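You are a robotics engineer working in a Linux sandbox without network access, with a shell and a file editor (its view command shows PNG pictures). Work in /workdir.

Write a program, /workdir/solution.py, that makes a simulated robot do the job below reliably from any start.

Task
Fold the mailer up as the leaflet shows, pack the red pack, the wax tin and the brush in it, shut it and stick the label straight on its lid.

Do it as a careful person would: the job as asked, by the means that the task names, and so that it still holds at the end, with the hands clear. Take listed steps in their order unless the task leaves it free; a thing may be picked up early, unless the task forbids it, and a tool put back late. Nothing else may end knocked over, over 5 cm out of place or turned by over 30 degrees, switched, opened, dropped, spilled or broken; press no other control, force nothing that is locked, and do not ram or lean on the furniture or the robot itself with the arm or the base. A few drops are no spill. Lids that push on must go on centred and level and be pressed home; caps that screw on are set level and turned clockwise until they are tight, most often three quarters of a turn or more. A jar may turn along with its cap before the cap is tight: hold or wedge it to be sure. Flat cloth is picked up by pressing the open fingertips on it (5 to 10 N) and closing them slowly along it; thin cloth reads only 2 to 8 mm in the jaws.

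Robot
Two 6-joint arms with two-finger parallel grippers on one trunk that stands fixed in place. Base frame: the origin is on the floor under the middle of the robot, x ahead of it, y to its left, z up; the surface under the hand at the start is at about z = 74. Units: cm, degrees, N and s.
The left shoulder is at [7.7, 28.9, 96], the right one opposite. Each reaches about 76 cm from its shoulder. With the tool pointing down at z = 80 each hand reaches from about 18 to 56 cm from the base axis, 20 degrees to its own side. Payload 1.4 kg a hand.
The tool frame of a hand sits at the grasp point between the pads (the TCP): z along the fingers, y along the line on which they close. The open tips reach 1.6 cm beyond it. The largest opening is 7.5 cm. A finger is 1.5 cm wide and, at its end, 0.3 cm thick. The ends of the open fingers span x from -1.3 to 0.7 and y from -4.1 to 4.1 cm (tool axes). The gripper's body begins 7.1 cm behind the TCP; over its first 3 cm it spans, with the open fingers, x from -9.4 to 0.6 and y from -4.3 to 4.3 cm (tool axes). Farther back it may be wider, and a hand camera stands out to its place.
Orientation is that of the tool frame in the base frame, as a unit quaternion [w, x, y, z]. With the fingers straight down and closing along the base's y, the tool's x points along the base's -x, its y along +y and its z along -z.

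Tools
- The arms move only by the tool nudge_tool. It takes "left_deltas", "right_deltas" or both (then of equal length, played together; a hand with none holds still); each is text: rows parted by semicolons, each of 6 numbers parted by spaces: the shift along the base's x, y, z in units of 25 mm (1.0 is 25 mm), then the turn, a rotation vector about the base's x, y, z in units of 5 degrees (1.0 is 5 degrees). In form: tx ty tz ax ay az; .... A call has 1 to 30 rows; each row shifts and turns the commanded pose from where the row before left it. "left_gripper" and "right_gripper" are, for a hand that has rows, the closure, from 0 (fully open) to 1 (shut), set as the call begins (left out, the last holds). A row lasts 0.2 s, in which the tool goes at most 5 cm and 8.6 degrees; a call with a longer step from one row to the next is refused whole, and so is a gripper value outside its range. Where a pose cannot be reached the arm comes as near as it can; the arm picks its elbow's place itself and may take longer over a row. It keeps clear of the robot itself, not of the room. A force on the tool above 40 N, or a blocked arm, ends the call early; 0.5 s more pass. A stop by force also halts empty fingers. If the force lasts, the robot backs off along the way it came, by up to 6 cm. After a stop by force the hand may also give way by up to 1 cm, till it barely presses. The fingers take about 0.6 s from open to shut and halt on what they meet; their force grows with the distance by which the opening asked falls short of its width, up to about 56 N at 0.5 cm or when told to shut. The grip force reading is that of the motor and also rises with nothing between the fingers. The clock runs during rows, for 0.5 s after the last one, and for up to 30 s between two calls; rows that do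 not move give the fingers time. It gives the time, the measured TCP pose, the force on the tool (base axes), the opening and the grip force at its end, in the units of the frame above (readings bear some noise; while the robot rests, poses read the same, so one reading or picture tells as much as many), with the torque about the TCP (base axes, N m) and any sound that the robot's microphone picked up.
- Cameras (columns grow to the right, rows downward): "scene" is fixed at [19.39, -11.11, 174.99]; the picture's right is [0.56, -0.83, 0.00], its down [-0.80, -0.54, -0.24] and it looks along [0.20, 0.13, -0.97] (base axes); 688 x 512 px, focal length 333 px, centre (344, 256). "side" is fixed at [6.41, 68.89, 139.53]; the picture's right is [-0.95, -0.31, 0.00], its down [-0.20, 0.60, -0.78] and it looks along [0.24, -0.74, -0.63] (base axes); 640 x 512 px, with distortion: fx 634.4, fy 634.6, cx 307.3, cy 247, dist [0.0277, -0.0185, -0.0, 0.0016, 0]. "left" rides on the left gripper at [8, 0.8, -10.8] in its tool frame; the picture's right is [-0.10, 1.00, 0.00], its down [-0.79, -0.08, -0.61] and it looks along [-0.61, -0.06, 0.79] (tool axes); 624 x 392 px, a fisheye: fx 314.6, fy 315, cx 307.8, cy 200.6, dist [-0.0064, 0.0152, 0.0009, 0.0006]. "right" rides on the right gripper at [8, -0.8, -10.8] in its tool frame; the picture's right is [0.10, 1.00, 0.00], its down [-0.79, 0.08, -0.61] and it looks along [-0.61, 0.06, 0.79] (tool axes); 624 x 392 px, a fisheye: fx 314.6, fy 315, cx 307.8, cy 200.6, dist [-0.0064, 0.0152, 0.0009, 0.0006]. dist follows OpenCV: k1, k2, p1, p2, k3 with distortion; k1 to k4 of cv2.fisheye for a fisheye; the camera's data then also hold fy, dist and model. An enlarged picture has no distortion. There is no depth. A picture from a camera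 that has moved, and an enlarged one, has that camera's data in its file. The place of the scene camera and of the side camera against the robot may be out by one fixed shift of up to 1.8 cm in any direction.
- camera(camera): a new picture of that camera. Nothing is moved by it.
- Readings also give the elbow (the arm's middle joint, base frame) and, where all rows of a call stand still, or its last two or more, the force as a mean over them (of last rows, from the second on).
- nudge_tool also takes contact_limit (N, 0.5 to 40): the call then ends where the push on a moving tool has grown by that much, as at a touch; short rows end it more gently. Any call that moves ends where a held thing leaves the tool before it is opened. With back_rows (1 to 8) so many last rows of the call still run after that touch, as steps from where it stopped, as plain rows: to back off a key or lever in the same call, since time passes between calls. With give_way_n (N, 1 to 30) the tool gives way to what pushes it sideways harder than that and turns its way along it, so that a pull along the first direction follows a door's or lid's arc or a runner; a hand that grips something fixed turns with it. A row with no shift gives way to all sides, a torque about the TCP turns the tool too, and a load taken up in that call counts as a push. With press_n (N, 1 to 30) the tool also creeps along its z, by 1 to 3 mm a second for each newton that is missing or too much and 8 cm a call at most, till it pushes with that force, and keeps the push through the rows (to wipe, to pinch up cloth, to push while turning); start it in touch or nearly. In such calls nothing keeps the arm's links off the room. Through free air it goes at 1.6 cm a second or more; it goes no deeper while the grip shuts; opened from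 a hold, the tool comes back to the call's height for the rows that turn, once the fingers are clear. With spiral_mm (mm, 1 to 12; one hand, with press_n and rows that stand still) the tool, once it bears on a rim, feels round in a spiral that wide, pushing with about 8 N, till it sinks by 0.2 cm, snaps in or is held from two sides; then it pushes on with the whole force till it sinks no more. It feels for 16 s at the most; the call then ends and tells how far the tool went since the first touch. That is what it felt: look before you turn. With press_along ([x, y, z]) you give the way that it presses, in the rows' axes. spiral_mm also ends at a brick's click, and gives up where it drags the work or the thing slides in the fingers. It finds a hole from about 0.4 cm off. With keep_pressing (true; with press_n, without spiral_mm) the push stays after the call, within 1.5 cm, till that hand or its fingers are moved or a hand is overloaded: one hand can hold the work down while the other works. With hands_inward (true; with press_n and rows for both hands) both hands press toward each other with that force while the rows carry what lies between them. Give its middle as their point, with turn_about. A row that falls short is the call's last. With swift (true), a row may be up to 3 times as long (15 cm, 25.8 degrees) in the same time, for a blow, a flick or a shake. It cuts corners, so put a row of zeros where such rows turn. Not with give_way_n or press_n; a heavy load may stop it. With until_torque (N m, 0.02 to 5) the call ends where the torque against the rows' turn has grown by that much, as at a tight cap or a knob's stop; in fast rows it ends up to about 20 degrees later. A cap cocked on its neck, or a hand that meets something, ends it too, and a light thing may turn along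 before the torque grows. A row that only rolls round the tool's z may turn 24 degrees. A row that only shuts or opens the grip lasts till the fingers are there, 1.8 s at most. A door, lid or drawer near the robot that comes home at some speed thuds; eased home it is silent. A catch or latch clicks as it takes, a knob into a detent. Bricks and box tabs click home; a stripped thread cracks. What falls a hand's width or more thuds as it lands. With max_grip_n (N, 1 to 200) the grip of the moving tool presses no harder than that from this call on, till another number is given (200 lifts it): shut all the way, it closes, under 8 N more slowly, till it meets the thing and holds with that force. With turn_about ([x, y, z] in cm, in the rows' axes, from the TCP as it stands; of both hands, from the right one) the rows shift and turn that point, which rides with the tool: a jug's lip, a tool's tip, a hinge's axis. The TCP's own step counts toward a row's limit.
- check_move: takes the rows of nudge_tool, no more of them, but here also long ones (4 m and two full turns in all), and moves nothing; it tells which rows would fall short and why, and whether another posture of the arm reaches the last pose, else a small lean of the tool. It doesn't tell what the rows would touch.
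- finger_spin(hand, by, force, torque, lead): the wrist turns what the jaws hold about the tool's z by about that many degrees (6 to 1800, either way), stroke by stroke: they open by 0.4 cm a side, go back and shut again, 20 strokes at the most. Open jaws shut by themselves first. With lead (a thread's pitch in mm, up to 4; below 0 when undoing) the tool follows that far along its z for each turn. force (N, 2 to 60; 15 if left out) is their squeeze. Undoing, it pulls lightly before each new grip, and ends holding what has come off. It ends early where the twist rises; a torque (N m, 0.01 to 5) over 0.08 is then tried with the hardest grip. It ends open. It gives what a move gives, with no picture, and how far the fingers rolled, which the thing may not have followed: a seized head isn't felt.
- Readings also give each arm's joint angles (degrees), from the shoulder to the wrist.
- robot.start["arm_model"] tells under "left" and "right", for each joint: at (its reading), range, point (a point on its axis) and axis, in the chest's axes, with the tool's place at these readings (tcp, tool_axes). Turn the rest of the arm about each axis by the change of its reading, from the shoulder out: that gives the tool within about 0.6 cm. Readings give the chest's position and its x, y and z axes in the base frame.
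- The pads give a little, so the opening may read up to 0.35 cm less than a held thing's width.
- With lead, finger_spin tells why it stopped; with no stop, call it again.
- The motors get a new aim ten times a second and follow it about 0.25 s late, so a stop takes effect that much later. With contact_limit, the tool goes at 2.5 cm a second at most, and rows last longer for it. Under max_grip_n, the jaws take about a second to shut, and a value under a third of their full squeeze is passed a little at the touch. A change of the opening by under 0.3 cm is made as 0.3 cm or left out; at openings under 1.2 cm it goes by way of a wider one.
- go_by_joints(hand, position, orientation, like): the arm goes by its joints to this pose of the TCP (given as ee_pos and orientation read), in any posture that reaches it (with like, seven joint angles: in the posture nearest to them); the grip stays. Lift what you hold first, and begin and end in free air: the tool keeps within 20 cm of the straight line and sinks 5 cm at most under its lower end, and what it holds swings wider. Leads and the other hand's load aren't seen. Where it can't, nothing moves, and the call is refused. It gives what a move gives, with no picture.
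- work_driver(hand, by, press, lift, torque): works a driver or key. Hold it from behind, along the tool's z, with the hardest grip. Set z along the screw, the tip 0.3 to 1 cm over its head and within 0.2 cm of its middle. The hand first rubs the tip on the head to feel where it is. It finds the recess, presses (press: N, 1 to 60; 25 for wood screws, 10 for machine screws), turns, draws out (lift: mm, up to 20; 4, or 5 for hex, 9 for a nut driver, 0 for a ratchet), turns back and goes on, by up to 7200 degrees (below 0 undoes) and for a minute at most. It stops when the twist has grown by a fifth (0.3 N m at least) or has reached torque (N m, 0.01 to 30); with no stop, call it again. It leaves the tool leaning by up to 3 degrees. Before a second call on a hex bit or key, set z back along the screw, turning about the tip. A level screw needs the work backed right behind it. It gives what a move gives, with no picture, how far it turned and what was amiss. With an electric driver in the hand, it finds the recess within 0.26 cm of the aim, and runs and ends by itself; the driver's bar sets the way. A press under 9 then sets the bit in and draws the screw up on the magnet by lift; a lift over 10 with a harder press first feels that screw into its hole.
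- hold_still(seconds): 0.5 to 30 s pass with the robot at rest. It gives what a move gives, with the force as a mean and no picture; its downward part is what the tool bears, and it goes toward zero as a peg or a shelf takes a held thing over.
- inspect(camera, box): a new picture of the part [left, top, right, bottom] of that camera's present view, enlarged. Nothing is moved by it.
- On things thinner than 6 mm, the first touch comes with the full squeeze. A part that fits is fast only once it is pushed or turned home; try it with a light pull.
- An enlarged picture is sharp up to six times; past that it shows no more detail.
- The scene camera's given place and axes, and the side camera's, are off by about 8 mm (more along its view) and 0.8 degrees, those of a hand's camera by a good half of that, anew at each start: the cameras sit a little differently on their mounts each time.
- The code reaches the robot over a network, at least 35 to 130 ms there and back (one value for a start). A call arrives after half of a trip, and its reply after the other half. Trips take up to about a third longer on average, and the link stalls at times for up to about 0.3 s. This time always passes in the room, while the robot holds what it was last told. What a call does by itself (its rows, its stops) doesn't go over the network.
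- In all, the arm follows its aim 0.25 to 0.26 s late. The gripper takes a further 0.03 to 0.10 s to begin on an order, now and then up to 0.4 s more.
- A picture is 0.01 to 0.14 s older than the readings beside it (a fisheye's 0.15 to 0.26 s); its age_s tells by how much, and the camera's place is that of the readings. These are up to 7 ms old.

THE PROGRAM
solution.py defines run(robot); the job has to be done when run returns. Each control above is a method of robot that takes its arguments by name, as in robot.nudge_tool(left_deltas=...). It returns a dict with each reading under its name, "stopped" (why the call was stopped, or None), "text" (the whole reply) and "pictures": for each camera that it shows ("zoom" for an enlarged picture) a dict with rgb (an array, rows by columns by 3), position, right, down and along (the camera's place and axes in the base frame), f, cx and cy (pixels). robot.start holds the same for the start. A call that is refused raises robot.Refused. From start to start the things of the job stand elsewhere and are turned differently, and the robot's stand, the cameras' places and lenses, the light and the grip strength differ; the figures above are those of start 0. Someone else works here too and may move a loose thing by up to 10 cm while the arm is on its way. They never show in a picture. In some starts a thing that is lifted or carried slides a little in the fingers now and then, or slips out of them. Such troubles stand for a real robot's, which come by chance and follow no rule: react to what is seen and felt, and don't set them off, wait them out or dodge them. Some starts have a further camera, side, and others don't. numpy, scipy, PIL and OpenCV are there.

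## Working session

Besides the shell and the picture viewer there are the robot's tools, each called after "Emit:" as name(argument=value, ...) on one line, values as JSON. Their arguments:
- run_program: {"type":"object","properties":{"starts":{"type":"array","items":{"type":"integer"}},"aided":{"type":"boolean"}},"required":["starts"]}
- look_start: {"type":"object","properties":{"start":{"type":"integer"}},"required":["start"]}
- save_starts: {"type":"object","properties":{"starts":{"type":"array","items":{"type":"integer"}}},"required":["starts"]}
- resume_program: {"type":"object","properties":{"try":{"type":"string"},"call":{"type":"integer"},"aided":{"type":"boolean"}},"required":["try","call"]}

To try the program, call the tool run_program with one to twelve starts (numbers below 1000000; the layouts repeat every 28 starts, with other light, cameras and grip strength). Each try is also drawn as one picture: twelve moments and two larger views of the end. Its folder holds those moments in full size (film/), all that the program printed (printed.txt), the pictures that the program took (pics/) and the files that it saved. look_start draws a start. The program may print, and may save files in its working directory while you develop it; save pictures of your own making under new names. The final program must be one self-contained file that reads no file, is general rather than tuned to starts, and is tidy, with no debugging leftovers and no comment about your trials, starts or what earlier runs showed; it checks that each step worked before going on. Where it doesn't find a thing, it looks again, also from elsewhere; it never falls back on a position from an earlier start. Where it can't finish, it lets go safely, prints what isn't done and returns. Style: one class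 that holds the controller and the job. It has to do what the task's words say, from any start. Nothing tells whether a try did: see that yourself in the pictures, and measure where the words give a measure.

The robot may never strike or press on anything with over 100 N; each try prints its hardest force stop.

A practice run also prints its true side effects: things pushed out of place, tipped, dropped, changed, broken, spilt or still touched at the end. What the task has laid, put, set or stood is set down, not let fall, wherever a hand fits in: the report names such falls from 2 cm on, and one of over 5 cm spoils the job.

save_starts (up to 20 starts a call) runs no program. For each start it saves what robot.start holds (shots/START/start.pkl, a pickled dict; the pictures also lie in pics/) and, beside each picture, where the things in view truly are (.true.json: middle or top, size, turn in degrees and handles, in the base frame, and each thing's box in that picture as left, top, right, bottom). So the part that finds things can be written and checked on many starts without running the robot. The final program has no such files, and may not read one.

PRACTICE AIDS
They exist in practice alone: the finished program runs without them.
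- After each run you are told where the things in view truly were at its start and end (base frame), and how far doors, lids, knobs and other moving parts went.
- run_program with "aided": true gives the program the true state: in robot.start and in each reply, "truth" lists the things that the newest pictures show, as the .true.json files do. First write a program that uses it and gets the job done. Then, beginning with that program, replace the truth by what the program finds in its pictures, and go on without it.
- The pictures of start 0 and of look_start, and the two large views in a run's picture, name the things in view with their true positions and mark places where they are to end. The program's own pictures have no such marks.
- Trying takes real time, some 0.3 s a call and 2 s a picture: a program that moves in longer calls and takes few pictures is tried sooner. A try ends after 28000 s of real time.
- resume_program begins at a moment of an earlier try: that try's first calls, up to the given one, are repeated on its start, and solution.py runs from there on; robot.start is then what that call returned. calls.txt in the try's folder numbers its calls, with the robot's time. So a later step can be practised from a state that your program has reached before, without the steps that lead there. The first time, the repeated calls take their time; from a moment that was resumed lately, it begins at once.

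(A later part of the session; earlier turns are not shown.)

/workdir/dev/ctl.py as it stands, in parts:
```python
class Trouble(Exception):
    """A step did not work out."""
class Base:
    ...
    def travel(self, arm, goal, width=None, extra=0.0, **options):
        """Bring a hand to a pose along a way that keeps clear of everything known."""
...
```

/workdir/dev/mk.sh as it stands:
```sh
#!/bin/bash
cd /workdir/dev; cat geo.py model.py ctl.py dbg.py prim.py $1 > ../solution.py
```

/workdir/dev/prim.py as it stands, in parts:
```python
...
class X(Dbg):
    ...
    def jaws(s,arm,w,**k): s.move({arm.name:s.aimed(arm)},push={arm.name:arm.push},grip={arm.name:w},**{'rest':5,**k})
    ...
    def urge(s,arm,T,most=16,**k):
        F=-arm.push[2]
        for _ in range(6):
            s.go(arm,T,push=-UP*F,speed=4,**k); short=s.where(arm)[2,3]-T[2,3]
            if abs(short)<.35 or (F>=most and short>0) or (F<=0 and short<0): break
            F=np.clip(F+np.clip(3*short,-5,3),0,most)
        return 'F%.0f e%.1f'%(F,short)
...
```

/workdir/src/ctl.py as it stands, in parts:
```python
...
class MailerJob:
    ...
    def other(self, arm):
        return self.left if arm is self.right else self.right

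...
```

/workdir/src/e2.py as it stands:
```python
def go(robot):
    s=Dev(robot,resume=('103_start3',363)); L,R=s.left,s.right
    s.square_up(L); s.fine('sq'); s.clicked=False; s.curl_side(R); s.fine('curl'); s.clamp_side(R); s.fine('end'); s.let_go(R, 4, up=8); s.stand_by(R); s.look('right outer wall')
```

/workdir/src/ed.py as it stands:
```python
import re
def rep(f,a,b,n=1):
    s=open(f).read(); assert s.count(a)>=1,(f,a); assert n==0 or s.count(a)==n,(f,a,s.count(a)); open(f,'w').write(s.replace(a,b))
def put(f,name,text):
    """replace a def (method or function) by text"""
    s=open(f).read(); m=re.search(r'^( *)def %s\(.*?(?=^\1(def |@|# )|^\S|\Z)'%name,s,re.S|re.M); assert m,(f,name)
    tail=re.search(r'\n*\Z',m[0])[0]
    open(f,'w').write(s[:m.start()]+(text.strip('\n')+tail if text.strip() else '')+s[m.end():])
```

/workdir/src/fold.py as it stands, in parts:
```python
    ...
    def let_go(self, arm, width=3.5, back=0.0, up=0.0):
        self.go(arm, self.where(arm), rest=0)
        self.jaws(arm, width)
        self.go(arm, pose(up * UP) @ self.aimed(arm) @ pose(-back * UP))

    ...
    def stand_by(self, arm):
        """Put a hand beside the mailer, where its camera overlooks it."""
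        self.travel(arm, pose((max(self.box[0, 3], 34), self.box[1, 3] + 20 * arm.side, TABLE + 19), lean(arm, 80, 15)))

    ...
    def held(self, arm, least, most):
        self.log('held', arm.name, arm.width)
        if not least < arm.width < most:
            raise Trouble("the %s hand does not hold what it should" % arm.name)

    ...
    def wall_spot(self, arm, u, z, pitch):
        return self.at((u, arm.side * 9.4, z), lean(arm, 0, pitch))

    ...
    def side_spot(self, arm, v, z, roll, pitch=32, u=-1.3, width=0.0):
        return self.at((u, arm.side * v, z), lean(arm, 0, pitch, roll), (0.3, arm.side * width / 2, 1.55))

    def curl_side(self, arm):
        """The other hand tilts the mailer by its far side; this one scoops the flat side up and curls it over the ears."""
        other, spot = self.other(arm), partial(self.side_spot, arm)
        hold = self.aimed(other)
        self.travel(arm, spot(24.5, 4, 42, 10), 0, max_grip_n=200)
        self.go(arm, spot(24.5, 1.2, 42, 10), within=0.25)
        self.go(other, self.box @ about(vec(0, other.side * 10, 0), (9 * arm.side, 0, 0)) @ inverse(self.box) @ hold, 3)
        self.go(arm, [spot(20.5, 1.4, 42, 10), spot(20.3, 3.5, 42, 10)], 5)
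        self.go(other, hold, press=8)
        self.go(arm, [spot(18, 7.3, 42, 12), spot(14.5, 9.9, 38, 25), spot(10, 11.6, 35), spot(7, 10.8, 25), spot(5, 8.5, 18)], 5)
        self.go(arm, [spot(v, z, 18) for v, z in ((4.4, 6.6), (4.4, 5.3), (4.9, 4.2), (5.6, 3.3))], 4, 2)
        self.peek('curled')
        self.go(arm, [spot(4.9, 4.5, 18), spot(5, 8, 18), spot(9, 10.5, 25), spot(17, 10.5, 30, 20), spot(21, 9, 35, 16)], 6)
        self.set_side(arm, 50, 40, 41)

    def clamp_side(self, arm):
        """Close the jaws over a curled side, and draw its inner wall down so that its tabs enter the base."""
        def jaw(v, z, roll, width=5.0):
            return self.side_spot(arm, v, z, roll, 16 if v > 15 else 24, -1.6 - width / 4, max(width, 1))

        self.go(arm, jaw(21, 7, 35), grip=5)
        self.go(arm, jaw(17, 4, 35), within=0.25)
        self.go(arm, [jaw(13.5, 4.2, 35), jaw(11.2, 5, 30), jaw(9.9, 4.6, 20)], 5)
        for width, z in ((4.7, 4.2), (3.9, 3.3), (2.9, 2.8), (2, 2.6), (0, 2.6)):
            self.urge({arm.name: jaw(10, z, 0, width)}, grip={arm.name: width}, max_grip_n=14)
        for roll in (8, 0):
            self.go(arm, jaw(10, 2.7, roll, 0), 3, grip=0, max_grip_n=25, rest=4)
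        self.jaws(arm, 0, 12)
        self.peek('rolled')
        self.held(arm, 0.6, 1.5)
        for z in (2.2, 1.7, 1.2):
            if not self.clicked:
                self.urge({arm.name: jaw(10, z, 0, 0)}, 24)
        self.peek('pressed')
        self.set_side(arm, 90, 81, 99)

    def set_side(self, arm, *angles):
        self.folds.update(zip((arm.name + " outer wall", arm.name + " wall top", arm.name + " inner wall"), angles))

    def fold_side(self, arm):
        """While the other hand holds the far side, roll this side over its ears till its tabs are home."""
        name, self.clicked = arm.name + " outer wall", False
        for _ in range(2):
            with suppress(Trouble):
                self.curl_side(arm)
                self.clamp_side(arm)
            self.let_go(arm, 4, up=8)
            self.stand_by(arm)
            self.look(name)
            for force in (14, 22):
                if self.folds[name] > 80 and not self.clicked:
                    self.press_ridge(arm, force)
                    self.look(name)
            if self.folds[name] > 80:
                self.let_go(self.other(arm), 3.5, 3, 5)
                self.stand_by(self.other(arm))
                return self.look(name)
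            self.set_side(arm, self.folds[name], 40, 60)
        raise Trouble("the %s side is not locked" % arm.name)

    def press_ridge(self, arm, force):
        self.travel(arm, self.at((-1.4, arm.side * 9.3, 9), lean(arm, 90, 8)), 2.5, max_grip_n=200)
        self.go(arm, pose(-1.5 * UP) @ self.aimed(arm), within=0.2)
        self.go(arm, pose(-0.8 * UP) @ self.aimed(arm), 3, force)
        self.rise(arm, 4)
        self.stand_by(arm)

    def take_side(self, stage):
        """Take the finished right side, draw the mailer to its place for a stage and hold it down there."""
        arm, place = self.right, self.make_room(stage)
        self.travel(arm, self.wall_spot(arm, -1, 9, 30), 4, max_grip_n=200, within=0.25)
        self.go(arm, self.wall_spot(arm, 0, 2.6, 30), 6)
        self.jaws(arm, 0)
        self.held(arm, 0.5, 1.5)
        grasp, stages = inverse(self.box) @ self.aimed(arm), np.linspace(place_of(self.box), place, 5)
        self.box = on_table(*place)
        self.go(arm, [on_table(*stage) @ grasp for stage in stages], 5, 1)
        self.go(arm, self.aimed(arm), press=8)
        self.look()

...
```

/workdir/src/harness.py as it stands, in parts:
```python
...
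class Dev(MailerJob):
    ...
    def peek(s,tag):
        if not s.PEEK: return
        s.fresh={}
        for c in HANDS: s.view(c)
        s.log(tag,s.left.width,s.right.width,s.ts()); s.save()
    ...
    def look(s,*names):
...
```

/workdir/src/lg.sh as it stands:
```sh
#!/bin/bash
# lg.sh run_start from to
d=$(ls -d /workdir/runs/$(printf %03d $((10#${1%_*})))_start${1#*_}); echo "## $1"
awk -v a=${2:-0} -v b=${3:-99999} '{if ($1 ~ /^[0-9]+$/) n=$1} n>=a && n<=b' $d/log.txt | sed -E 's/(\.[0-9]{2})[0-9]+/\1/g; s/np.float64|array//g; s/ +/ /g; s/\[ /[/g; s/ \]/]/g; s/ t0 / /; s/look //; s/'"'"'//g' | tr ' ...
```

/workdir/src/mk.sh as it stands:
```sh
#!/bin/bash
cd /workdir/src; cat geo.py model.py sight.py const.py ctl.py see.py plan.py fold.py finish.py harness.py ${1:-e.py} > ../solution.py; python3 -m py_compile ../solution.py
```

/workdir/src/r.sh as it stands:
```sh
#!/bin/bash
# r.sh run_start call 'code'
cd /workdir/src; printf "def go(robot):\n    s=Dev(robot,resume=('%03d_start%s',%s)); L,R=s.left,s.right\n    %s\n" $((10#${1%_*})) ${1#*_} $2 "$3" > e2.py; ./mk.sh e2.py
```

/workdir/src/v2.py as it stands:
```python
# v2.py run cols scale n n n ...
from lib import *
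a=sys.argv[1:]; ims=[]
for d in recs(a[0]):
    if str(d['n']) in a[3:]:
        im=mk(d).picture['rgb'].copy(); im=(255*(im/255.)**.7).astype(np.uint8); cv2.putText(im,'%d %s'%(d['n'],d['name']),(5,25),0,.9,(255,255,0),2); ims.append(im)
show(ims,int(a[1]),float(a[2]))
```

```bash
cd /workdir/src; python3 -c "
from ed import *
rep('fold.py','self.held(arm, 0.6, 1.5)','self.held(arm, 0.6, 2.2)')"; ./r.sh 112_3 479 "s.press_ridge(R,14); s.look('right outer wall'); s.fine('ridge'); s.let_go(L, 3.5, 3, 5); s.stand_by(L); s.look(); s.take_side('left side'); s.fine('took','left'); s.fold_side(L); s.fine('done','left')"; cat finish.py
```

```text
    # Shutting and labelling

    def hold_tuck(self, arm):
        """Take the tuck flap, and hold the lid upright and the mailer down."""
        def spot(u, z):
            return self.at((u, arm.side * 4.5, z), lean(arm, 90, 35))

        u = carry(panel_frame("tuck flap", self.folds), (26.5, 0, 0))[0]
        self.travel(arm, spot(u, 25), 5, max_grip_n=200, within=0.25)
        self.go(arm, spot(u, 19.8))
        self.go(arm, spot(5.65, 19.8), grip=2)
        self.jaws(arm, 0)
        self.held(arm, 0.1, 0.7)
        self.go(arm, spot(5.65, 19.6), 3, 7)
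        self.folds.update({"lid": 0, "tuck flap": 0})

    def wing_spot(self, arm, u, v):
        return self.at((u, arm.side * v, 11.8), lean(arm, 90, 60 - 6 * arm.side), (-0.5, -arm.side * 2.7, 1.55))

    def pinch_wing(self, arm):
        """Wrap a wing of the upright lid around with one finger, and pinch it to the lid."""
        self.travel(arm, self.wing_spot(arm, 8.5, 12), 5.4, max_grip_n=200, within=0.3)
        self.go(arm, [self.wing_spot(arm, *point) for point in ((4.5, 12), (2.1, 11.3), (1.5, 9), (2, 7.2), (2.9, 6.3))], 5)
        self.jaws(arm, 0, 40)
        self.held(arm, 0.38, 1.3)
        self.folds[arm.name + " lid wing"] = 170

    def leave_wing(self, arm):
        self.jaws(arm, 5.4)
        self.go(arm, [self.wing_spot(arm, 2.5, 8.5), self.wing_spot(arm, 2.5, 12)], 8)
        self.folds[arm.name + " lid wing"] = 92

    def crease_tuck(self, arm):
        grasp = inverse(self.box) @ self.aimed(arm)

        def spot(tilt):
            return self.box @ about(vec(5.65, 0, 17.1), (0, -tilt, 0)) @ grasp

        top = self.reach_of(arm, spot, range(20, 66, 3))
        self.go(arm, [spot(tilt) for tilt in np.linspace(0, top, 8)], 6)
        self.peek('bent %d' % top)
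        self.go(arm, [spot(tilt) for tilt in np.linspace(top, top / 2, 4)], 8)
        self.let_go(arm, 3, 5)

    def shut_lid(self):
        """Lead the lid down with its tuck flap bent under, so that the flap enters behind the front wall."""
        arm, other, rotation = self.left, self.right, lean(self.left, 90, 32)

        def flap(lid, tuck=116):
            return panel_frame("tuck flap", {"back wall": 90, "lid": lid, "tuck flap": tuck})

        def spot(lid, tuck=116):
            return self.at(carry(flap(lid, tuck), (25.9, 0.5, 0)), turn((0, -0.6 * max(0, lid - 33), 0)) @ rotation, (0.3, -2, 1.55))

        def backstop(u):
            return self.at((u, -1, 4), lean(other, 90, 35), (0.3, 4.05, 1.55))

        self.travel(arm, spot(0, 5), 4, within=0.3)
        self.guide(arm, [spot(0, tuck) for tuck in (40, 60, 78, 98)])
        self.peek('e98')
        self.let_go(other, 5.4, 7)
        self.guide(arm, [spot(lid) for lid in (0, 13, 20, 28, 35)])
        self.peek('t35')
        self.folds.update({"lid": 33, "tuck flap": 110, "left lid wing": 92, "right lid wing": 92})
        self.travel(other, backstop(8.5), 7.5, within=0.3)
        self.go(other, backstop(6.5), 4)
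        for lid in (42, 49, 55, 61, 66, 71):
            self.go(arm, spot(lid), 3, flap(lid)[:3, :3] @ vec(1.2, 0, 5))
            self.peek('t%d' % lid)
        self.go(arm, pose((-0.5, 0, -1)) @ self.where(arm), 3, 4)
        self.go(arm, self.at((-0.5, 0.5, 7.2), rotation, (0.3, 2.75, 1.55)), 3, 5, 5.5)
        self.rise(arm, 5)
        self.folds.update({"lid": 80, "tuck flap": 95})
        self.go(other, backstop(9), 4)
        self.rise(other, 10)
        self.stand_by(other)
        self.stand_by(arm)
        self.look("lid")

    def press_lid(self):
        arm = self.left
        self.travel(arm, self.at((-3.5, 0, 8.5 + 10 * cos_sin(self.folds["lid"])[0]), lean(arm, 30, 20)), 0, max_grip_n=200)
        for force in (4, 14):
            self.go(arm, self.at((-3.5, 0, 6.6), lean(arm, 30, 20)), 4, force)
        self.rise(arm, 4)
        self.stand_by(arm)
        self.folds.update({"lid": 90, "tuck flap": 88})
        self.look("lid")

    def shut(self):
        def left_wing():
            self.hold_tuck(self.right)
            self.pinch_wing(self.left)
            self.leave_wing(self.left)
            self.let_go(self.right, 4, up=6)
            self.overlook("lid", "tuck flap", "left lid wing")

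        def right_wing():
            self.hold_tuck(self.left)
            self.pinch_wing(self.right)
            self.go(self.right, self.aimed(self.right), press=4)

        self.overlook("lid", "tuck flap")
        self.insist("the lid's left wing is not folded", left_wing, lambda: self.folds["left lid wing"] > 80)
        self.insist("the lid's right wing is not folded", right_wing, lambda: self.folds["right lid wing"] > 80)
        self.crease_tuck(self.left)
        self.look("tuck flap")
        self.shut_lid()
        self.insist("the lid is not shut", self.press_lid, lambda: self.folds["lid"] > 87)

    def reaches(self, arm, tool, width):
        angles = self.postures(arm, tool, 0.05) if clearance(arm.side, tool, width, CHEST) > 0.7 else None
        return angles is not None and angles[2] < 149

    def plan_label(self):
        """The handiest way to take the label and lay it on the lid: the hand, its two orientations and the mailer's place."""
        seat, feeder = self.things["label feeder"] @ LABEL_SEAT, carry(self.things["label feeder"], solid_points("label feeder"))
        places, lid = [place_of(self.box)] + [vec(42, -5, yaw) for yaw in (0, -14, -24, -34, -44)], block(range(-6, 7), range(-10, 11), LID)

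        @lru_cache(None)
        def takes(name, *angles):
            arm, tools = self.arms[name], [seat @ tip_at((u, 0, z), label_hold(*angles)) for u, z in ((-3.5, -0.8), (-3.8, 2), (-1, 5))]
            return clearance(arm.side, tools[0], 3, feeder, 2) > 0.3 and all(map(partial(self.reaches, arm), tools, (3, 3, 0)))

        @lru_cache(None)
        def lays(name, index, *angles):
            arm, tools = self.arms[name], [tip_at((u, 0, LID + z), label_hold(*angles)) for u, z in ((-2.2, 0.9), (-6, 2.5), (-0.8, 7))]
            boxes = [on_table(*places[index] + (0, 0, yaw)) for yaw in ((5, -5) if index else (0,))]
            return (clearance(arm.side, tools[0], 1.4, lid, 2) > 0.3
                    and all(self.reaches(arm, box @ tool, 1.4) for box in boxes for tool in tools))

        options = product((("left", 1), ("left", -1), ("right", -1)), range(-60, 61, 15), (40, 50, 60, 68, 75, 82), (40, 54, 68), range(len(places)))
        costs = {(name, flip, skew, take, lay, index): (skew / 20 + self.arms[name].side / 2) ** 2 + ((take - 45) / 14) ** 2 + lay / 14 + 2 * np.sqrt(index)
                 for (name, flip), skew, take, lay, index in options}
        for name, flip, skew, take, lay, index in sorted(costs, key=costs.get):
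            if takes(name, take, skew, flip) and lays(name, index, lay, skew, flip):
                self.log('label plan', name, flip, skew, take, lay, places[index])
                return self.arms[name], label_hold(take, skew, flip), label_hold(lay, skew, flip), places[index]
        raise Trouble("the label cannot be reached")

    def take_label(self, arm, rotation):
        """Get one finger under the label's free end, pinch it and peel it off."""
        def spots(*points):
            return [self.things["label feeder"] @ LABEL_SEAT @ tip_at((u, 0, z), rotation) for u, z in points]

        self.travel(arm, *spots((-3.8, 2.5)), 4, max_grip_n=200, within=0.2)
        self.go(arm, spots((-3.5, -0.8)), 4, within=0.2)
        self.peek('under')
        self.go(arm, spots((-3.1, 0)), 1, grip=0, max_grip_n=30, rest=5)
        self.jaws(arm, 0)
        self.peek('pinched')
        self.go(arm, spots((-2.6, 2), (-1, 5)), 3, rest=0)
        with suppress(Trouble):
            self.go(arm, spots((0, 7.5)), 3, rest=0)
            self.go(arm, spots((1, 10)), 3)
        self.peek('peeled')

    def dab_spot(self, arm, u, v, height):
        return self.at((u, v, LID + height), turn((0, 15, 0)) @ lean(arm, 80, 30), (0.3, 0, 1.55))

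    def lay_label(self, arm, rotation):
        """Lay the label on the lid, far end first; the other hand holds that end down while this one lets go."""
        other, mend = self.other(arm), np.eye(4)

        def spots(*points):
            return [self.box @ mend @ tip_at((u, 0, LID + z), rotation) for u, z in points]

        self.travel(arm, *spots((-0.8, 10)), extra=2, within=0.2)
        self.go(arm, spots((-0.8, 5.7), (-1.2, 3.7), (-1.8, 2.2), (-2.4, 0.8)), 3, within=0.2)
        self.travel(other, self.dab_spot(other, 3.4, 3 * other.side, 4), 0, max_grip_n=200)
        self.look()
        for _ in range(3):
            place = find_label([self.view(other.name)], self.box @ pose((0, 0, LID + 0.6), turn((0, 8, 0))))
            self.log('label', place)
            if place is None:
                raise Trouble("the label did not come off the feeder")
            if abs(place[0]) < 0.5 and abs(place[1]) < 1 and abs(place[2]) < 2:
                break
            mend = inverse(pose((*place[:2], 0), turn((0, 0, place[2])))) @ mend
            self.go(arm, spots((-2.4, 0.8)), 3, within=0.2)
        self.go(other, self.dab_spot(other, 3.4, place[1], 2), within=0.2)
        self.go(other, self.dab_spot(other, 3.4, place[1], 0), 3, 6)
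        self.jaws(arm, 1.4)
        self.go(arm, spots((-3.6, 1.4), (-5, 1.8), (-6, 2.5)), 2)
        with suppress(Trouble):
            self.go(arm, spots((-7.5, 3.2)), 2)
        self.peek('left it')
        self.stand_by(arm)
        for u in (2, 0.6, -0.8, -2.2, -3.5):
            self.rise(other, 1)
            self.go(other, self.dab_spot(other, u, place[1], 1.2), rest=0)
            self.go(other, self.dab_spot(other, u, place[1], 0), 3, 6)
        self.rise(other, 5)

    def label(self):
        self.hover(self.left, (self.things["label feeder"] @ LABEL_SEAT)[:3, 3])
        self.things["label feeder"] = fit_solid([self.view("left")], "label feeder", [place_of(self.things["label feeder"])])[0]
        for _ in range(4):
            arm, take, lay, place = self.plan_label()
            if np.allclose(place, place_of(self.box)):
                break
            self.slide(place)
        self.stand_by(self.right)
        if arm is self.right:
            self.travel(self.left, pose((16, 62, 102), lean(self.left, -60, 5)))
        self.take_label(arm, take)
        self.lay_label(arm, lay)
        self.overlook()
        place = find_label([self.view(name) for name in HANDS], self.box @ pose(LID * UP))
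        self.log('label', place)
        if place is None or abs(place[2]) > 6:
            raise Trouble("the label is not straight on the lid")
```

Emit:
resume_program(try="112_start3", call=479, aided=true)

```text
start 3: the program ran to its end; ended at 827 s after 21 calls; force stops 0; side effects: so mailer right inner is still touched; picture: runs/113_start3/film.png
truly, at the start (base frame, cm): mailer middle [42.1, 8.6, 74.2], turned -94.0 degrees; red pack middle [34.1, -25.9, 74.8], turned -70.0 degrees; mailer inside top [42.5, 8.6, 74.3], turned -94.0 degrees; wax tin middle [60.7, -16.7, 74.8], turned -27.0 degrees; brush middle [45.8, -23.2, 74.9], turned 109.0 degrees; label middle [43.4, 37.8, 81.5], turned -65.0 degrees; mailer front wall middle [33.3, 9.3, 74.2], turned to 0.0 degrees (shut 90.0, open 0.0); mailer left front ear middle [34.3, 21.2, 74.2], turned to -0.0 degrees (shut 90.0, open 0.0); mailer right inner wall middle [40.6, -11.2, 74.2], turned to 0.0 degrees (shut 90.0, open 0.0); mailer right front ear middle [32.5, -2.7, 74.2], turned to -0.0 degrees (shut 90.0, open 0.0); mailer right wall top middle [40.8, -7.8, 74.2], turned to 0.0 degrees (shut 90.0, open 0.0); mailer right outer wall middle [41.1, -4.3, 74.2], turned to -0.0 degrees (shut 90.0, open 0.0); mailer left outer wall middle [43.1, 21.6, 74.2], turned to -0.0 degrees (shut 90.0, open 0.0); mailer left wall top middle [43.3, 25.1, 74.2], turned to 0.0 degrees (shut 90.0, open 0.0); mailer left inner wall middle [43.6, 28.5, 74.2], turned to 0.0 degrees (shut 90.0, open 0.0); mailer right back ear middle [49.8, -4.0, 74.1], turned to 0.0 degrees (shut 90.0, open 0.0)
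truly, at the end (base frame, cm): mailer middle [39.2, 12.6, 76.4], turned -88.0 degrees; red pack middle [51.1, -42.2, 74.8], turned -106.0 degrees; mailer inside top [39.6, 12.5, 76.6], turned -88.0 degrees; wax tin middle [60.7, -16.7, 74.8], turned -27.0 degrees; brush middle [52.9, -30.5, 74.9], turned 89.0 degrees; label middle [43.4, 37.8, 81.5], turned -65.0 degrees; mailer right inner wall middle [39.8, -3.8, 77.9], turned to 49.2 degrees (shut 90.0, open 0.0); mailer right wall top middle [39.8, -3.6, 74.6], turned to 39.1 degrees (shut 90.0, open 0.0); mailer right outer wall middle [39.7, -0.2, 74.2], turned to 15.0 degrees (shut 90.0, open 0.0); mailer right front ear middle [35.8, 1.9, 77.5], turned to 79.5 degrees (shut 90.0, open 0.0); mailer right back ear middle [46.2, 2.0, 77.7], turned to 73.8 degrees (shut 90.0, open 0.0); mailer left front ear middle [35.1, 20.8, 81.9], turned to 92.2 degrees (shut 90.0, open 0.0); mailer left wall top middle [38.6, 28.5, 80.4], turned to 0.7 degrees (shut 90.0, open 0.0); mailer left inner wall middle [38.5, 31.8, 81.3], turned to 0.4 degrees (shut 90.0, open 0.0); mailer left outer wall middle [38.7, 25.2, 79.5], turned to 1.5 degrees (shut 90.0, open 0.0); mailer left back ear middle [45.4, 21.1, 82.3], turned to 92.1 degrees (shut 90.0, open 0.0)
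truly, parts that move: mailer front wall turns from 90 (shut) to 0 (open) degrees: 0 at the start, 0 to 89.5 on the way, 87.3 at the end; mailer left front ear turns from 90 (shut) to 0 (open) degrees: -0 at the start, -0 to 97.5 on the way, 92.2 at the end; mailer right inner wall turns from 90 (shut) to 0 (open) degrees: 0 at the start, 0 to 109 on the way, 49.2 at the end; mailer right front ear turns from 90 (shut) to 0 (open) degrees: -0 at the start, -0 to 100 on the way, 79.5 at the end; mailer right wall top turns from 90 (shut) to 0 (open) degrees: 0 at the start, 0 to 98.7 on the way, 39.1 at the end; mailer right outer wall turns from 90 (shut) to 0 (open) degrees: -0 at the start, -0.1 to 90.6 on the way, 15 at the end; mailer left outer wall turns from 90 (shut) to 0 (open) degrees: -0 at the start, -0 to 8.1 on the way, 1.5 at the end; mailer left wall top turns from 90 (shut) to 0 (open) degrees: 0 at the start, 0 to 0.7 on the way, 0.7 at the end
FAILED Trouble('the right hand does not hold what it should') [('go', 1932), ('take_side', 1594), ('held', 1396)]
{'nudge_tool': 51.6, 'inspect': 1.0, 'camera': 4.4, 'tr': 1} 3
```

```bash
cd /workdir/src; ./lg.sh 113_3
```

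```text
## 113_3
488 [38.9 6. 1.8] |490 ridge 0.24 2.48 [89.5, 85.9, 89.8, 69.5, 108.7] t 0 [0.5 9.2 0.8] [-0.9 -19.3 17.6]|497 [38.9 5.9 1.8] BW=43 FW=87 RBE=79 RIW=55 ROW=52 RWT=46 RIW?99/55 RWT?81/46 ROW?90/52|500 held right 0.21| Trouble the right hand does not hold what it should take_side|
```

```bash
cd /workdir/src; ./r.sh 112_3 452 "arm=R; jaw=lambda z,r:s.side_spot(arm,10,z,r,24,-1.6,1)
    s.go(arm,jaw(1.5,0),3,3,1.8,max_grip_n=12); s.fine('low')
    s.jaws(arm,0,25); s.fine('25')
    s.go(arm,jaw(1.5,-6),3,3,rest=4); s.fine('r-6')
    s.jaws(arm,0,40); s.fine('40')
    s.go(arm,jaw(1.5,0),3,3,rest=4); s.fine('r0')
    s.jaws(arm,0,12); s.fine('12')
    s.go(arm,jaw(.7,0),3,15,rest=4); s.fine('down')"
```

```text
(no output)
```

Emit:
resume_program(try="112_start3", call=452, aided=true)

```text
start 3: the program ran to its end; ended at 777 s after 22 calls; force stops 0; side effects: so mailer is still touched; so mailer left front ear is still touched; so mailer left back ear is still touched; so mailer right side is still touched; so mailer right inner is still touched; so mailer front is still touched; picture: runs/114_start3/film.png
truly, at the start (base frame, cm): mailer middle [42.1, 8.6, 74.2], turned -94.0 degrees; red pack middle [34.1, -25.9, 74.8], turned -70.0 degrees; mailer inside top [42.5, 8.6, 74.3], turned -94.0 degrees; wax tin middle [60.7, -16.7, 74.8], turned -27.0 degrees; brush middle [45.8, -23.2, 74.9], turned 109.0 degrees; label middle [43.4, 37.8, 81.5], turned -65.0 degrees; mailer front wall middle [33.3, 9.3, 74.2], turned to 0.0 degrees (shut 90.0, open 0.0); mailer left front ear middle [34.3, 21.2, 74.2], turned to -0.0 degrees (shut 90.0, open 0.0); mailer right inner wall middle [40.6, -11.2, 74.2], turned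 to 0.0 degrees (shut 90.0, open 0.0); mailer right front ear middle [32.5, -2.7, 74.2], turned to -0.0 degrees (shut 90.0, open 0.0); mailer right wall top middle [40.8, -7.8, 74.2], turned to 0.0 degrees (shut 90.0, open 0.0); mailer right outer wall middle [41.1, -4.3, 74.2], turned to -0.0 degrees (shut 90.0, open 0.0); mailer left outer wall middle [43.1, 21.6, 74.2], turned to -0.0 degrees (shut 90.0, open 0.0); mailer left wall top middle [43.3, 25.1, 74.2], turned to 0.0 degrees (shut 90.0, open 0.0); mailer left inner wall middle [43.6, 28.5, 74.2], turned to 0.0 degrees (shut 90.0, open 0.0); mailer right back ear middle [49.8, -4.0, 74.1], turned to 0.0 degrees (shut 90.0, open 0.0)
truly, at the end (base frame, cm): mailer middle [38.3, 5.9, 74.1], turned -87.0 degrees; red pack middle [51.1, -42.2, 74.8], turned -106.0 degrees; mailer inside top [38.7, 5.9, 74.3], turned -87.0 degrees; wax tin middle [60.7, -16.7, 74.8], turned -27.0 degrees; brush middle [52.9, -30.5, 74.9], turned 89.0 degrees; label middle [43.4, 37.8, 81.5], turned -65.0 degrees; mailer right front ear middle [35.6, -3.8, 77.2], turned to 89.6 degrees (shut 90.0, open 0.0); mailer left front ear middle [34.7, 15.1, 77.2], turned to 92.2 degrees (shut 90.0, open 0.0); mailer right outer wall middle [38.8, -4.0, 77.3], turned to 90.0 degrees (shut 90.0, open 0.0); mailer right inner wall middle [38.8, -3.3, 77.4], turned to 98.9 degrees (shut 90.0, open 0.0); mailer left outer wall middle [37.7, 18.8, 74.2], turned to 0.8 degrees (shut 90.0, open 0.0); mailer left back ear middle [41.2, 15.4, 77.3], turned to 92.4 degrees (shut 90.0, open 0.0); mailer right wall top middle [38.8, -3.6, 80.5], turned to 81.5 degrees (shut 90.0, open 0.0); mailer right back ear middle [42.1, -3.5, 77.3], turned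 to 89.6 degrees (shut 90.0, open 0.0); mailer left wall top middle [37.5, 22.3, 74.2], turned to 0.4 degrees (shut 90.0, open 0.0); mailer front wall middle [32.6, 5.6, 77.3], turned to 89.5 degrees (shut 90.0, open 0.0)
truly, parts that move: mailer front wall turns from 90 (shut) to 0 (open) degrees: 0 at the start, 0 to 89.5 on the way, 89.5 at the end; mailer left front ear turns from 90 (shut) to 0 (open) degrees: -0 at the start, -0 to 97.5 on the way, 92.2 at the end; mailer right inner wall turns from 90 (shut) to 0 (open) degrees: 0 at the start, 0 to 109.8 on the way, 98.9 at the end; mailer right front ear turns from 90 (shut) to 0 (open) degrees: -0 at the start, -0 to 100 on the way, 89.6 at the end; mailer right wall top turns from 90 (shut) to 0 (open) degrees: 0 at the start, 0 to 98.7 on the way, 81.5 at the end; mailer right outer wall turns from 90 (shut) to 0 (open) degrees: -0 at the start, -0.1 to 90.6 on the way, 90 at the end; mailer left outer wall turns from 90 (shut) to 0 (open) degrees: -0 at the start, -0 to 8.1 on the way, 0.8 at the end; mailer left wall top turns from 90 (shut) to 0 (open) degrees: 0 at the start, 0 to 0.4 on the way, 0.4 at the end
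{'nudge_tool': 34.1, 'camera': 9.4} 1
```

```bash
cd /workdir/src; ./lg.sh 114_3
```

```text
## 114_3
455 low 0.24 1.85 [89.5, 85.9, 89.0, 79.7, 89.0] t 0 [0.5 9.3 0.8] [-1.4 -9.2 2.2]|459 25 0.24 0.88 [89.5, 85.9, 90.0, 70.3, 109.8] t 0 [0.5 9.4 0.8] [-1.4 -9.6 2.1]|462 r-6 0.24 1.08 [89.5, 85.9, 90.4, 77.6, 102.7] t 0 [0.5 9.4 0.8] [-1.4 -9.5 2.1]|465 40 0.24 1.05 [89.5, 85.9, 90.4, 77.3, 103.0] t 0 [0.5 9.4 0.8] [-1.3 -9.4 2.2]|468 r0 0.24 0.88 [89.5, 85.9, 89.9, 73.5, 106.7] t 0 [0.5 9.5 0.8] [-1.4 -9.4 2.1]|471 12 0.24 0.91 [89.5, 85.9, 89.9, 73.5, 106.6] t 0 [0.5 9.5 0.8] [-1.4 -9.3 2.1]|472 SOUND heard: click, click|474 down 0.24 0.94 [89.5, 85.9, 90.0, 81.5, 98.9] t 0 [0.5 9.5 0.8] [-1.5 -9.4 0.7]|
```

```bash
cd /workdir/src; cat > p_.py <<'E'
from ed import *
put('fold.py','clamp_side','''
    def jaw_spot(self, arm, v, z, roll, width=1.0):
        return self.side_spot(arm, v, z, roll, 16 if v > 15 else 24, -1.2 - width / 4, width)

    def clamp_side(self, arm):
        """Stand a curled side up with one finger, and bring its inner wall down with the other."""
        jaw = partial(self.jaw_spot, arm, width=5)
        self.travel(arm, jaw(21, 7, 35), 5, max_grip_n=200)
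        self.go(arm, jaw(17, 4, 35), within=0.25)
        self.go(arm, [jaw(13.5, 4.2, 35), jaw(11.2, 5, 30), jaw(9.9, 4.6, 20)], 5)
        for width, z in ((4.7, 4.2), (3.9, 3.3), (2.9, 2.7), (2, 2.2)):
            self.urge({arm.name: jaw(10, z, 0, width=width)}, 8, rounds=3, grip={arm.name: width}, max_grip_n=14)

    def seat_tabs(self, arm):
        """Squeeze the foot of the inner wall over the slots, and draw it down till its tabs click."""
        for force in (25, 35, 45):
            self.go(arm, self.jaw_spot(arm, 10, 1.4, 0), 3, 3, 1.8, max_grip_n=12)
            self.jaws(arm, 0, force)
            self.held(arm, 0.6, 2.2)
            self.go(arm, self.jaw_spot(arm, 10, 1.4, -6), 3, 3, rest=4)
            self.jaws(arm, 0, force / 2)
            self.go(arm, self.jaw_spot(arm, 10, 0.7, -1), 3, 0.6 * force, rest=4)
            if self.clicked:
                break
            self.peek('no click')
''')
put('fold.py','fold_side','''
    def fold_side(self, arm):
        """While the other hand holds the far side, roll this side over its ears till its tabs are home."""
        parts, self.clicked = [arm.name + part for part in (" outer wall", " wall top", " inner wall")], False
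        for _ in range(4):
            with suppress(Trouble):
                if self.folds[parts[0]] < 40:
                    self.curl_side(arm)
                    self.folds.update(zip(parts, (50, 50, 15)))
                if self.folds[parts[0]] < 80:
                    self.clamp_side(arm)
                else:
                    self.straddle(arm)
                self.folds.update(zip(parts, (90, 81, 99)))
                self.seat_tabs(arm)
            self.let_go(arm, 4, up=8)
            self.stand_by(arm)
            self.look(*parts[:1 if self.clicked else 3])
            for force in (16, 28):
                if self.folds[parts[0]] > 80 and not self.clicked:
                    self.press_ridge(arm, force)
            if self.folds[parts[0]] > 80 and self.clicked:
                self.folds.update(zip(parts, (90, 81, 99)))
                self.let_go(self.other(arm), 3.5, 3, 5)
                self.stand_by(self.other(arm))
                return self.look()
        raise Trouble("the %s side is not locked" % arm.name)

    def straddle(self, arm):
        self.travel(arm, self.wall_spot(arm, -2, 9, 30), 4, max_grip_n=200, within=0.25)
        self.go(arm, self.wall_spot(arm, -0.7, 2.6, 30), 6)
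''')
put('fold.py','set_side','')
rep('fold.py','''        self.set_side(arm, 50, 40, 41)
''','')
rep('fold.py','''        self.travel(arm, self.wall_spot(arm, -1, 9, 30), 4, max_grip_n=200, within=0.25)
        self.go(arm, self.wall_spot(arm, 0, 2.6, 30), 6)
        self.jaws(arm, 0)
''','''        self.straddle(arm)
        self.jaws(arm, 0)
''')
E
python3 p_.py; grep -n -B3 -A2 "def fold_side" fold.py | head; ./r.sh 112_3 424 "s.fold_side(R); s.take_side('left side'); s.fine('took','left'); s.fold_side(L); s.fine('done','left')
    if not np.allclose(s.make_room('lid'), place_of(s.box)): s.take_side('lid'); s.let_go(R, 3.5, 3, 5); s.overlook()
    for f in (s.pack,s.shut,s.label): f(); s.log('DONE',f.__name__); s.save()"; cat plan.py
```

```text
347-                break
348-            self.peek('no click')
349-
350:    def fold_side(self, arm):
351-        """While the other hand holds the far side, roll this side over its ears till its tabs are home."""
352-        parts, self.clicked = [arm.name + part for part in (" outer wall", " wall top", " inner wall")], False

    # Making room, and packing

    def mailer_points(self, box):
        return carry(box, np.vstack([carry(panel_frame(name, self.folds), panel_points(name)) for name in PANELS]))

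    def stage_poses(self, stage, box):
        for names, u, v, z, *angles in STAGES[stage][1]:
            for arm in map(self.arms.get, names):
                rotation = lean(arm, *angles)
                yield arm, box @ pose(vec(u, arm.side * v, z) - rotation @ TIP, rotation)

    def choose_place(self, stage):
        """The least cost and its place for the mailer at a stage: clear of what must stay, and in easy reach of both arms."""
        fixed = np.vstack([carry(self.things["label feeder"], solid_points("label feeder")), CHEST]
                          + [carry(self.things["leaflet"], solid_points("leaflet") + (0, side, 0)) for side in (-20, 20)])
        tree, card, best = KDTree(fixed), self.mailer_points(np.eye(4))[::3], (np.inf, None)
        places = np.vstack([place_of(self.box), block(np.arange(27, 44), np.arange(-26, 13), np.arange(-20, 31, 10))])
        costs = (places - STAGES[stage][0]) ** 2 @ vec(0.15, 0.04, 0.015)
        costs[0] -= 2
        for index in np.argsort(costs):
            cost, box = costs[index], on_table(*places[index])
            if cost >= best[0]:
                break
            poses = list(self.stage_poses(stage, box))
            margin = 1.8 if index else 0.3
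            if tree.query(carry(box, card), distance_upper_bound=2)[0].min() < margin:
                continue
            if any(clearance(arm.side, tool, 2, fixed) < 0.7 * margin for arm, tool in poses):
                continue
            for arm, tool in poses:
                angles = self.postures(arm, tool, 0.15) if cost < best[0] else None
                cost += np.inf if angles is None else 0.04 * max(0, angles[2] - 144) ** 2
            if cost < best[0]:
                best = cost, places[index]
        return best

    def make_room(self, stage):
        """Choose the mailer's place for a stage and set aside the items that would be in the way."""
        _, place = self.choose_place(stage)
        if place is None:
            raise Trouble("there is no room to work on the %s" % stage)
        swept = [self.mailer_points(on_table(*stop)) for stop in np.linspace(place_of(self.box), place, 6)]
        swept = np.vstack(swept + [hand_corners(arm.side, tool, 4) for arm, tool in self.stage_poses(stage, on_table(*place))])
        tree = KDTree(swept[swept[:, 2] < TABLE + 4, :2])
        ahead = [name for name in ITEMS if name in self.things and tree.query(carry(self.things[name], SOLIDS[name])[:, :2])[0].min() < 1.8]
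        for name in sorted(ahead, key=lambda name: self.things[name][0, 3]):
            self.carry_item(name, lambda: self.spare_places(name, swept))
        return place

    def spare_places(self, name, taken):
        """Free places on the table for an item, the handiest first."""
        taken = np.vstack([taken] + [carry(frame, solid_points(other)) for other, frame in self.things.items() if other != name])
        spots = GRID[::4, ::4][ndimage.minimum_filter(self.bare, 17)[::4, ::4]][:, :2]
        spots = spots[KDTree(taken[:, :2]).query(spots)[0] > 7.5]
        spots = sorted(spots, key=lambda spot: np.hypot(*(spot - (53, -36))))
        return [on_table(*spot, heading_of(spot - self.right.points[0, :2])) for spot in spots[:30] + spots[30:210:6]]

    def choose_grasp(self, name, targets, pitches):
        """A hold on an item with which the right arm can take it up and set it on one of the targets."""
        arm, frame = self.right, self.things[name]
        width, obstacles = min(7.5, 2 * SOLIDS[name][:, 1].max() + 2.8), self.obstacles(arm, name)
        for shift, skew in product((0, 1.7, -1.7), (0, 18, -18)) if pitches is PITCHES else [(0, 0)]:
            options = []
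            for spin, pitch, roll in block(skew + np.arange(0, 360, 30 if name == "wax tin" else 180), pitches, (0, -12, 12)):
                rotation = lean(arm, 0, pitch, roll)
                grasp = pose((0.95 + abs(roll) / 40) * UP - rotation @ (-0.25, 0, 1.3), rotation)
                tool = frame @ pose((shift, 0, 0), turn((0, 0, spin))) @ grasp
                gap = clearance(arm.side, tool, width, CHEST)
                angles = self.postures(arm, tool, 0.08) if gap > 0.8 else None
                if angles is not None and room(arm, angles, width, obstacles[obstacles[:, 0] > 16]) > 0:
                    options.append((abs(roll) + abs(pitch - 30) / 5 + abs(angles[5]) / 20 + max(0, angles[2] - 135) + 15 / gap, tool, grasp))
            for _, tool, grasp in sorted(options, key=lambda option: option[0])[:6]:
                for target in targets:
                    if self.postures(arm, target @ grasp, 0.08) is not None:
                        return tool, target, grasp, width
        return None

    def carry_item(self, name, targets, pitches=PITCHES, height=4):
        """Take an item up and set it down on one of `targets()`, by way of a spare place if no one hold suits both."""
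        arm = self.right
        for _ in range(6):
            self.locate(name)
            direct = self.choose_grasp(name, targets(), pitches)
            plan = direct or self.choose_grasp(name, self.spare_places(name, self.mailer_points(self.box)), PITCHES)
            if plan is None:
                break
            tool, target, grasp, width = plan
            try:
                self.travel(arm, pose(UP) @ tool @ pose(-2.5 * UP), width, max_grip_n=200, within=0.2)
                self.go(arm, tool, 5)
                self.jaws(arm, 0, 14 if name == "red pack" else 28)
                size = 2 * SOLIDS[name][:, 1].max()
                self.held(arm, size - 0.7, size + 0.35)
                del self.things[name]
                self.go(arm, pose(UP) @ tool @ pose(-3.5 * UP), 8)
                self.travel(arm, pose(height * UP) @ target @ grasp, extra=1.5, within=0.2)
                self.go(arm, pose(1.2 * UP) @ target @ grasp, 6)
                self.go(arm, pose(0.1 * UP) @ target @ grasp, 3)
                self.held(arm, size - 0.7, size + 0.6)
                self.things[name] = target
            except Trouble:
                direct = None
            self.jaws(arm, arm.width + 1)
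            self.rise(arm, height)
            if direct:
                return
        raise Trouble("the %s could not be moved" % name)

    def pack(self):
        self.park(self.left)
        for name, v in zip(ITEMS, (5, -0.5, -5.5)):
            self.look("back wall", "lid", "tuck flap")
            self.carry_item(name, lambda: [self.box @ pose((0.3, v, CARD))], (32, 38), 8)
```

Emit:
resume_program(try="112_start3", call=424, aided=true)

```text
start 3: the program ran to its end; ended at 1167 s after 257 calls; force stops 0; side effects: so mailer lid is still touched; picture: runs/115_start3/film.png
truly, at the start (base frame, cm): mailer middle [42.1, 8.6, 74.2], turned -94.0 degrees; red pack middle [34.1, -25.9, 74.8], turned -70.0 degrees; mailer inside top [42.5, 8.6, 74.3], turned -94.0 degrees; wax tin middle [60.7, -16.7, 74.8], turned -27.0 degrees; brush middle [45.8, -23.2, 74.9], turned 109.0 degrees; label middle [43.4, 37.8, 81.5], turned -65.0 degrees; mailer front wall middle [33.3, 9.3, 74.2], turned to 0.0 degrees (shut 90.0, open 0.0); mailer left front ear middle [34.3, 21.2, 74.2], turned to -0.0 degrees (shut 90.0, open 0.0); mailer right inner wall middle [40.6, -11.2, 74.2], turned to 0.0 degrees (shut 90.0, open 0.0); mailer right front ear middle [32.5, -2.7, 74.2], turned to -0.0 degrees (shut 90.0, open 0.0); mailer right wall top middle [40.8, -7.8, 74.2], turned to 0.0 degrees (shut 90.0, open 0.0); mailer right outer wall middle [41.1, -4.3, 74.2], turned to -0.0 degrees (shut 90.0, open 0.0); mailer left outer wall middle [43.1, 21.6, 74.2], turned to -0.0 degrees (shut 90.0, open 0.0); mailer left wall top middle [43.3, 25.1, 74.2], turned to 0.0 degrees (shut 90.0, open 0.0); mailer left inner wall middle [43.6, 28.5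, 74.2], turned to 0.0 degrees (shut 90.0, open 0.0); mailer right back ear middle [49.8, -4.0, 74.1], turned to 0.0 degrees (shut 90.0, open 0.0)
truly, at the end (base frame, cm): mailer middle [36.8, -6.0, 74.1], turned -93.0 degrees; red pack middle [37.4, -0.8, 75.1], turned -90.0 degrees; mailer inside top [37.2, -6.1, 74.3], turned -93.0 degrees; label middle [43.4, 37.8, 81.5], turned -65.0 degrees; mailer lid middle [38.1, -6.1, 83.9], turned to 49.9 degrees (shut 90.0, open 0.0); mailer tuck flap middle [31.0, -5.7, 87.7], turned to 31.5 degrees (shut 90.0, open 0.0); mailer left lid wing middle [37.1, 2.3, 82.1], turned to 98.1 degrees (shut 90.0, open 0.0); mailer right lid wing middle [36.1, -14.2, 82.2], turned to 103.2 degrees (shut 90.0, open 0.0); mailer left wall top middle [37.4, 3.5, 80.5], turned to 80.2 degrees (shut 90.0, open 0.0); mailer back wall middle [42.4, -6.4, 77.3], turned to 91.2 degrees (shut 90.0, open 0.0); mailer right wall top middle [36.3, -15.5, 80.5], turned to 81.5 degrees (shut 90.0, open 0.0); mailer front wall middle [31.2, -5.7, 77.3], turned to 89.5 degrees (shut 90.0, open 0.0); mailer left inner wall middle [37.4, 3.1, 77.5], turned to 99.1 degrees (shut 90.0, open 0.0); mailer right back ear middle [39.3, -15.7, 77.1], turned to 89.5 degrees (shut 90.0, open 0.0); mailer left outer wall middle [37.4, 3.8, 77.3], turned to 89.6 degrees (shut 90.0, open 0.0); mailer left back ear middle [40.5, 3.3, 77.1], turned to 89.5 degrees (shut 90.0, open 0.0)
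truly, parts that move: mailer front wall turns from 90 (shut) to 0 (open) degrees: 0 at the start, 0 to 89.5 on the way, 89.5 at the end; mailer left front ear turns from 90 (shut) to 0 (open) degrees: -0 at the start, -0 to 97.5 on the way, 89.5 at the end; mailer right inner wall turns from 90 (shut) to 0 (open) degrees: 0 at the start, 0 to 110.3 on the way, 97.8 at the end; mailer right front ear turns from 90 (shut) to 0 (open) degrees: -0 at the start, -0 to 100 on the way, 89.5 at the end; mailer right wall top turns from 90 (shut) to 0 (open) degrees: 0 at the start, 0 to 98.8 on the way, 81.5 at the end; mailer right outer wall turns from 90 (shut) to 0 (open) degrees: -0 at the start, -0.1 to 90.6 on the way, 89.6 at the end; mailer left outer wall turns from 90 (shut) to 0 (open) degrees: -0 at the start, -0 to 90.5 on the way, 89.6 at the end; mailer left wall top turns from 90 (shut) to 0 (open) degrees: 0 at the start, 0 to 99.4 on the way, 80.2 at the end
FAILED Trouble('no clear way for the right arm to [52. -8. 79.]') [('go', 1943), ('shut', 1755), ('shut_lid', 1712), ('travel', 905), ('route', 890)]
{'nudge_tool': 601.5, 'camera': 29.6, 'inspect': 5.4, 'tr': 3} 22
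```

```bash
cd /workdir/src; ./lg.sh 115_3
```

```text
## 115_3
433 curled 0.24 0.0 [38.9 6. 1.8] RBE=92 RFE=95 RIW=29 ROW=89 RWT=97|446 held right 2.17|451 no click 0.24 2.24 [38.9 6. 1.8] RFE=93 RIW=75 RWT=89|453 held right 1.82|456 SOUND heard: click, click|463 [38.9 6.1 1.8] RFE=90 RIW=99 RWT=80 s0.85|470 [39. 5.9 1.8] RBE=90|475 held right 0.88|480 [38.6 -5.8 -0.2] |482 took 3.53 0.88 [89.5, 86.2, 0.7, 0.2, -0.0] t 0 [0.4 31.2 17.6] [-0.8 -9.6 2.4]|491 curled 0.0 0.88 [38.8 -6.1 -0.2] LBE=90 LFE=91 LIW=29 LOW=88 LWT=98|504 held left 2.2| Trouble the left hand does not hold what it should seat_tabs|511 [38.8 -6.1 -1.2] LIW=36 LOW=52 LWT=58 LIW?90/36|525 held left 2.13|530 no click 2.27 0.88 [39. -6.3 -1.2] LBE=93 LFE=94 LIW=69 LOW=90 LWT=93|532 held left 1.99|535 SOUND heard: click, click|542 [39. -6.3 -2.2] LBE=90 LFE=90 LIW=99 LWT=80|549 [39. -6.2 -2.2] |551 done 3.99 3.46 [89.5, 89.1, 89.6, 80.1, 99.2] t 0 [-0.8 19.3 17.6] [0.3 -19.2 17.7]|555 [39. -6.2 -2.2] |561 held right 4.41|569 held right 4.41|574 [38.7 -5.7 -4.2] s0.83|580 held right 0.0| Trouble the right hand does not hold what it should carry_item|590 held right 4.87|595 held right 4.87|600 [38.9 -5.5 -4.2] |607 held right 3.29|613 held right 3.29|615 DONE pack|620 [38.7 -6.1 -2.2] |624 held right 0.21|629 held left 0.45|639 [38.6 -6.1 -2.2] BW=90 LLW=98 LLW?87/98|643 held left 0.21|648 held right 0.49|652 bent 65 0.21 0.49 [38.4 -5.9 -2.2] t1 RLW=172 TF=64|659 [39.1 -5.9 -4.2] TF=32 TF?37/32|669 e98 3.99 0.49 [39.1 -5.9 -4.2] TF=59|681 t35 3.99 5.35 [37.4 -5.7 -3.2] L=50 RLW=103 TF=32| Trouble no clear way for the right arm to [52. -8. 79.] travel|
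```

```bash
cd /workdir; ls runs/115_start3/film; python3 - <<'E'
import cv2,numpy as np,glob
fs=sorted(glob.glob('runs/115_start3/film/*'))
print([cv2.imread(f).shape for f in fs[-3:]])
E
cd src; python3 v2.py 115_3 3 0.62 651 652 668 669 680 681
```

```text
00_635s.png
01_668s.png
02_704s.png
03_781s.png
04_813s.png
05_858s.png
06_903s.png
07_928s.png
08_983s.png
09_1091s.png
10_1149s.png
11_1167s.png
[(400, 640, 3), (400, 640, 3), (400, 640, 3)]
```

View /workdir/tmp/a.png

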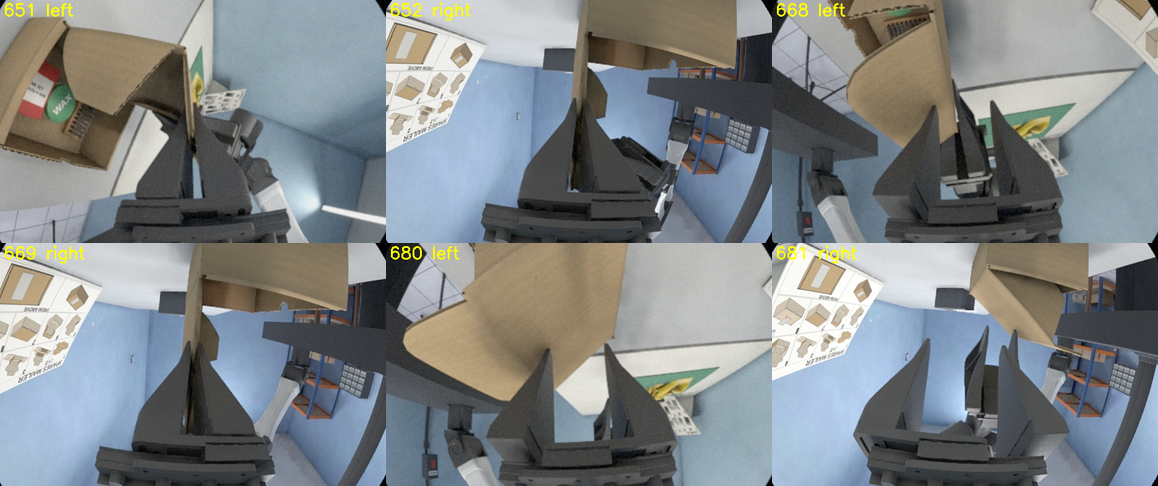

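```bash
cd /workdir; for r in 070 071 072 073 074; do echo "== $r"; sed -n '/^def go/,$p' runs/${r}_start11/solution.py | grep -c . ; grep -c "TF=" runs/${r}_start11/printed.txt; tail -2 runs/${r}_start11/printed.txt | cut -c1-120; done
```

```text
== 070
22
2
TIGHT 501
TROUBLE Trouble("right hand out of reach, approached as far as the arm can row 4 (row 4: the arm would meet the robot's 
== 071
23
0
 482 (37.1 -3.4 0.1 y-5 t0) BW=89 FW=89 LWT=81 RIW=98 ROW=90 RWT=82
TROUBLE Trouble("right hand out of reach, approached as far as the arm can row 5 (row 5: the arm would meet the robot's 
== 072
23
0
rest 566 (34.4 -4.4 0.2 y-4 t0) LLW=33
SAVE wings call 566
== 073
14
3
rest 601 (38.2 -2.6 0.2 y4 t0) LLW=97
SAVE wings call 601
== 074
5
2
rest 636 (33.9 1.2 0.1 y-26 t0) LLW=101 RIW=98 TF=-1
SAVE tuck call 636
```

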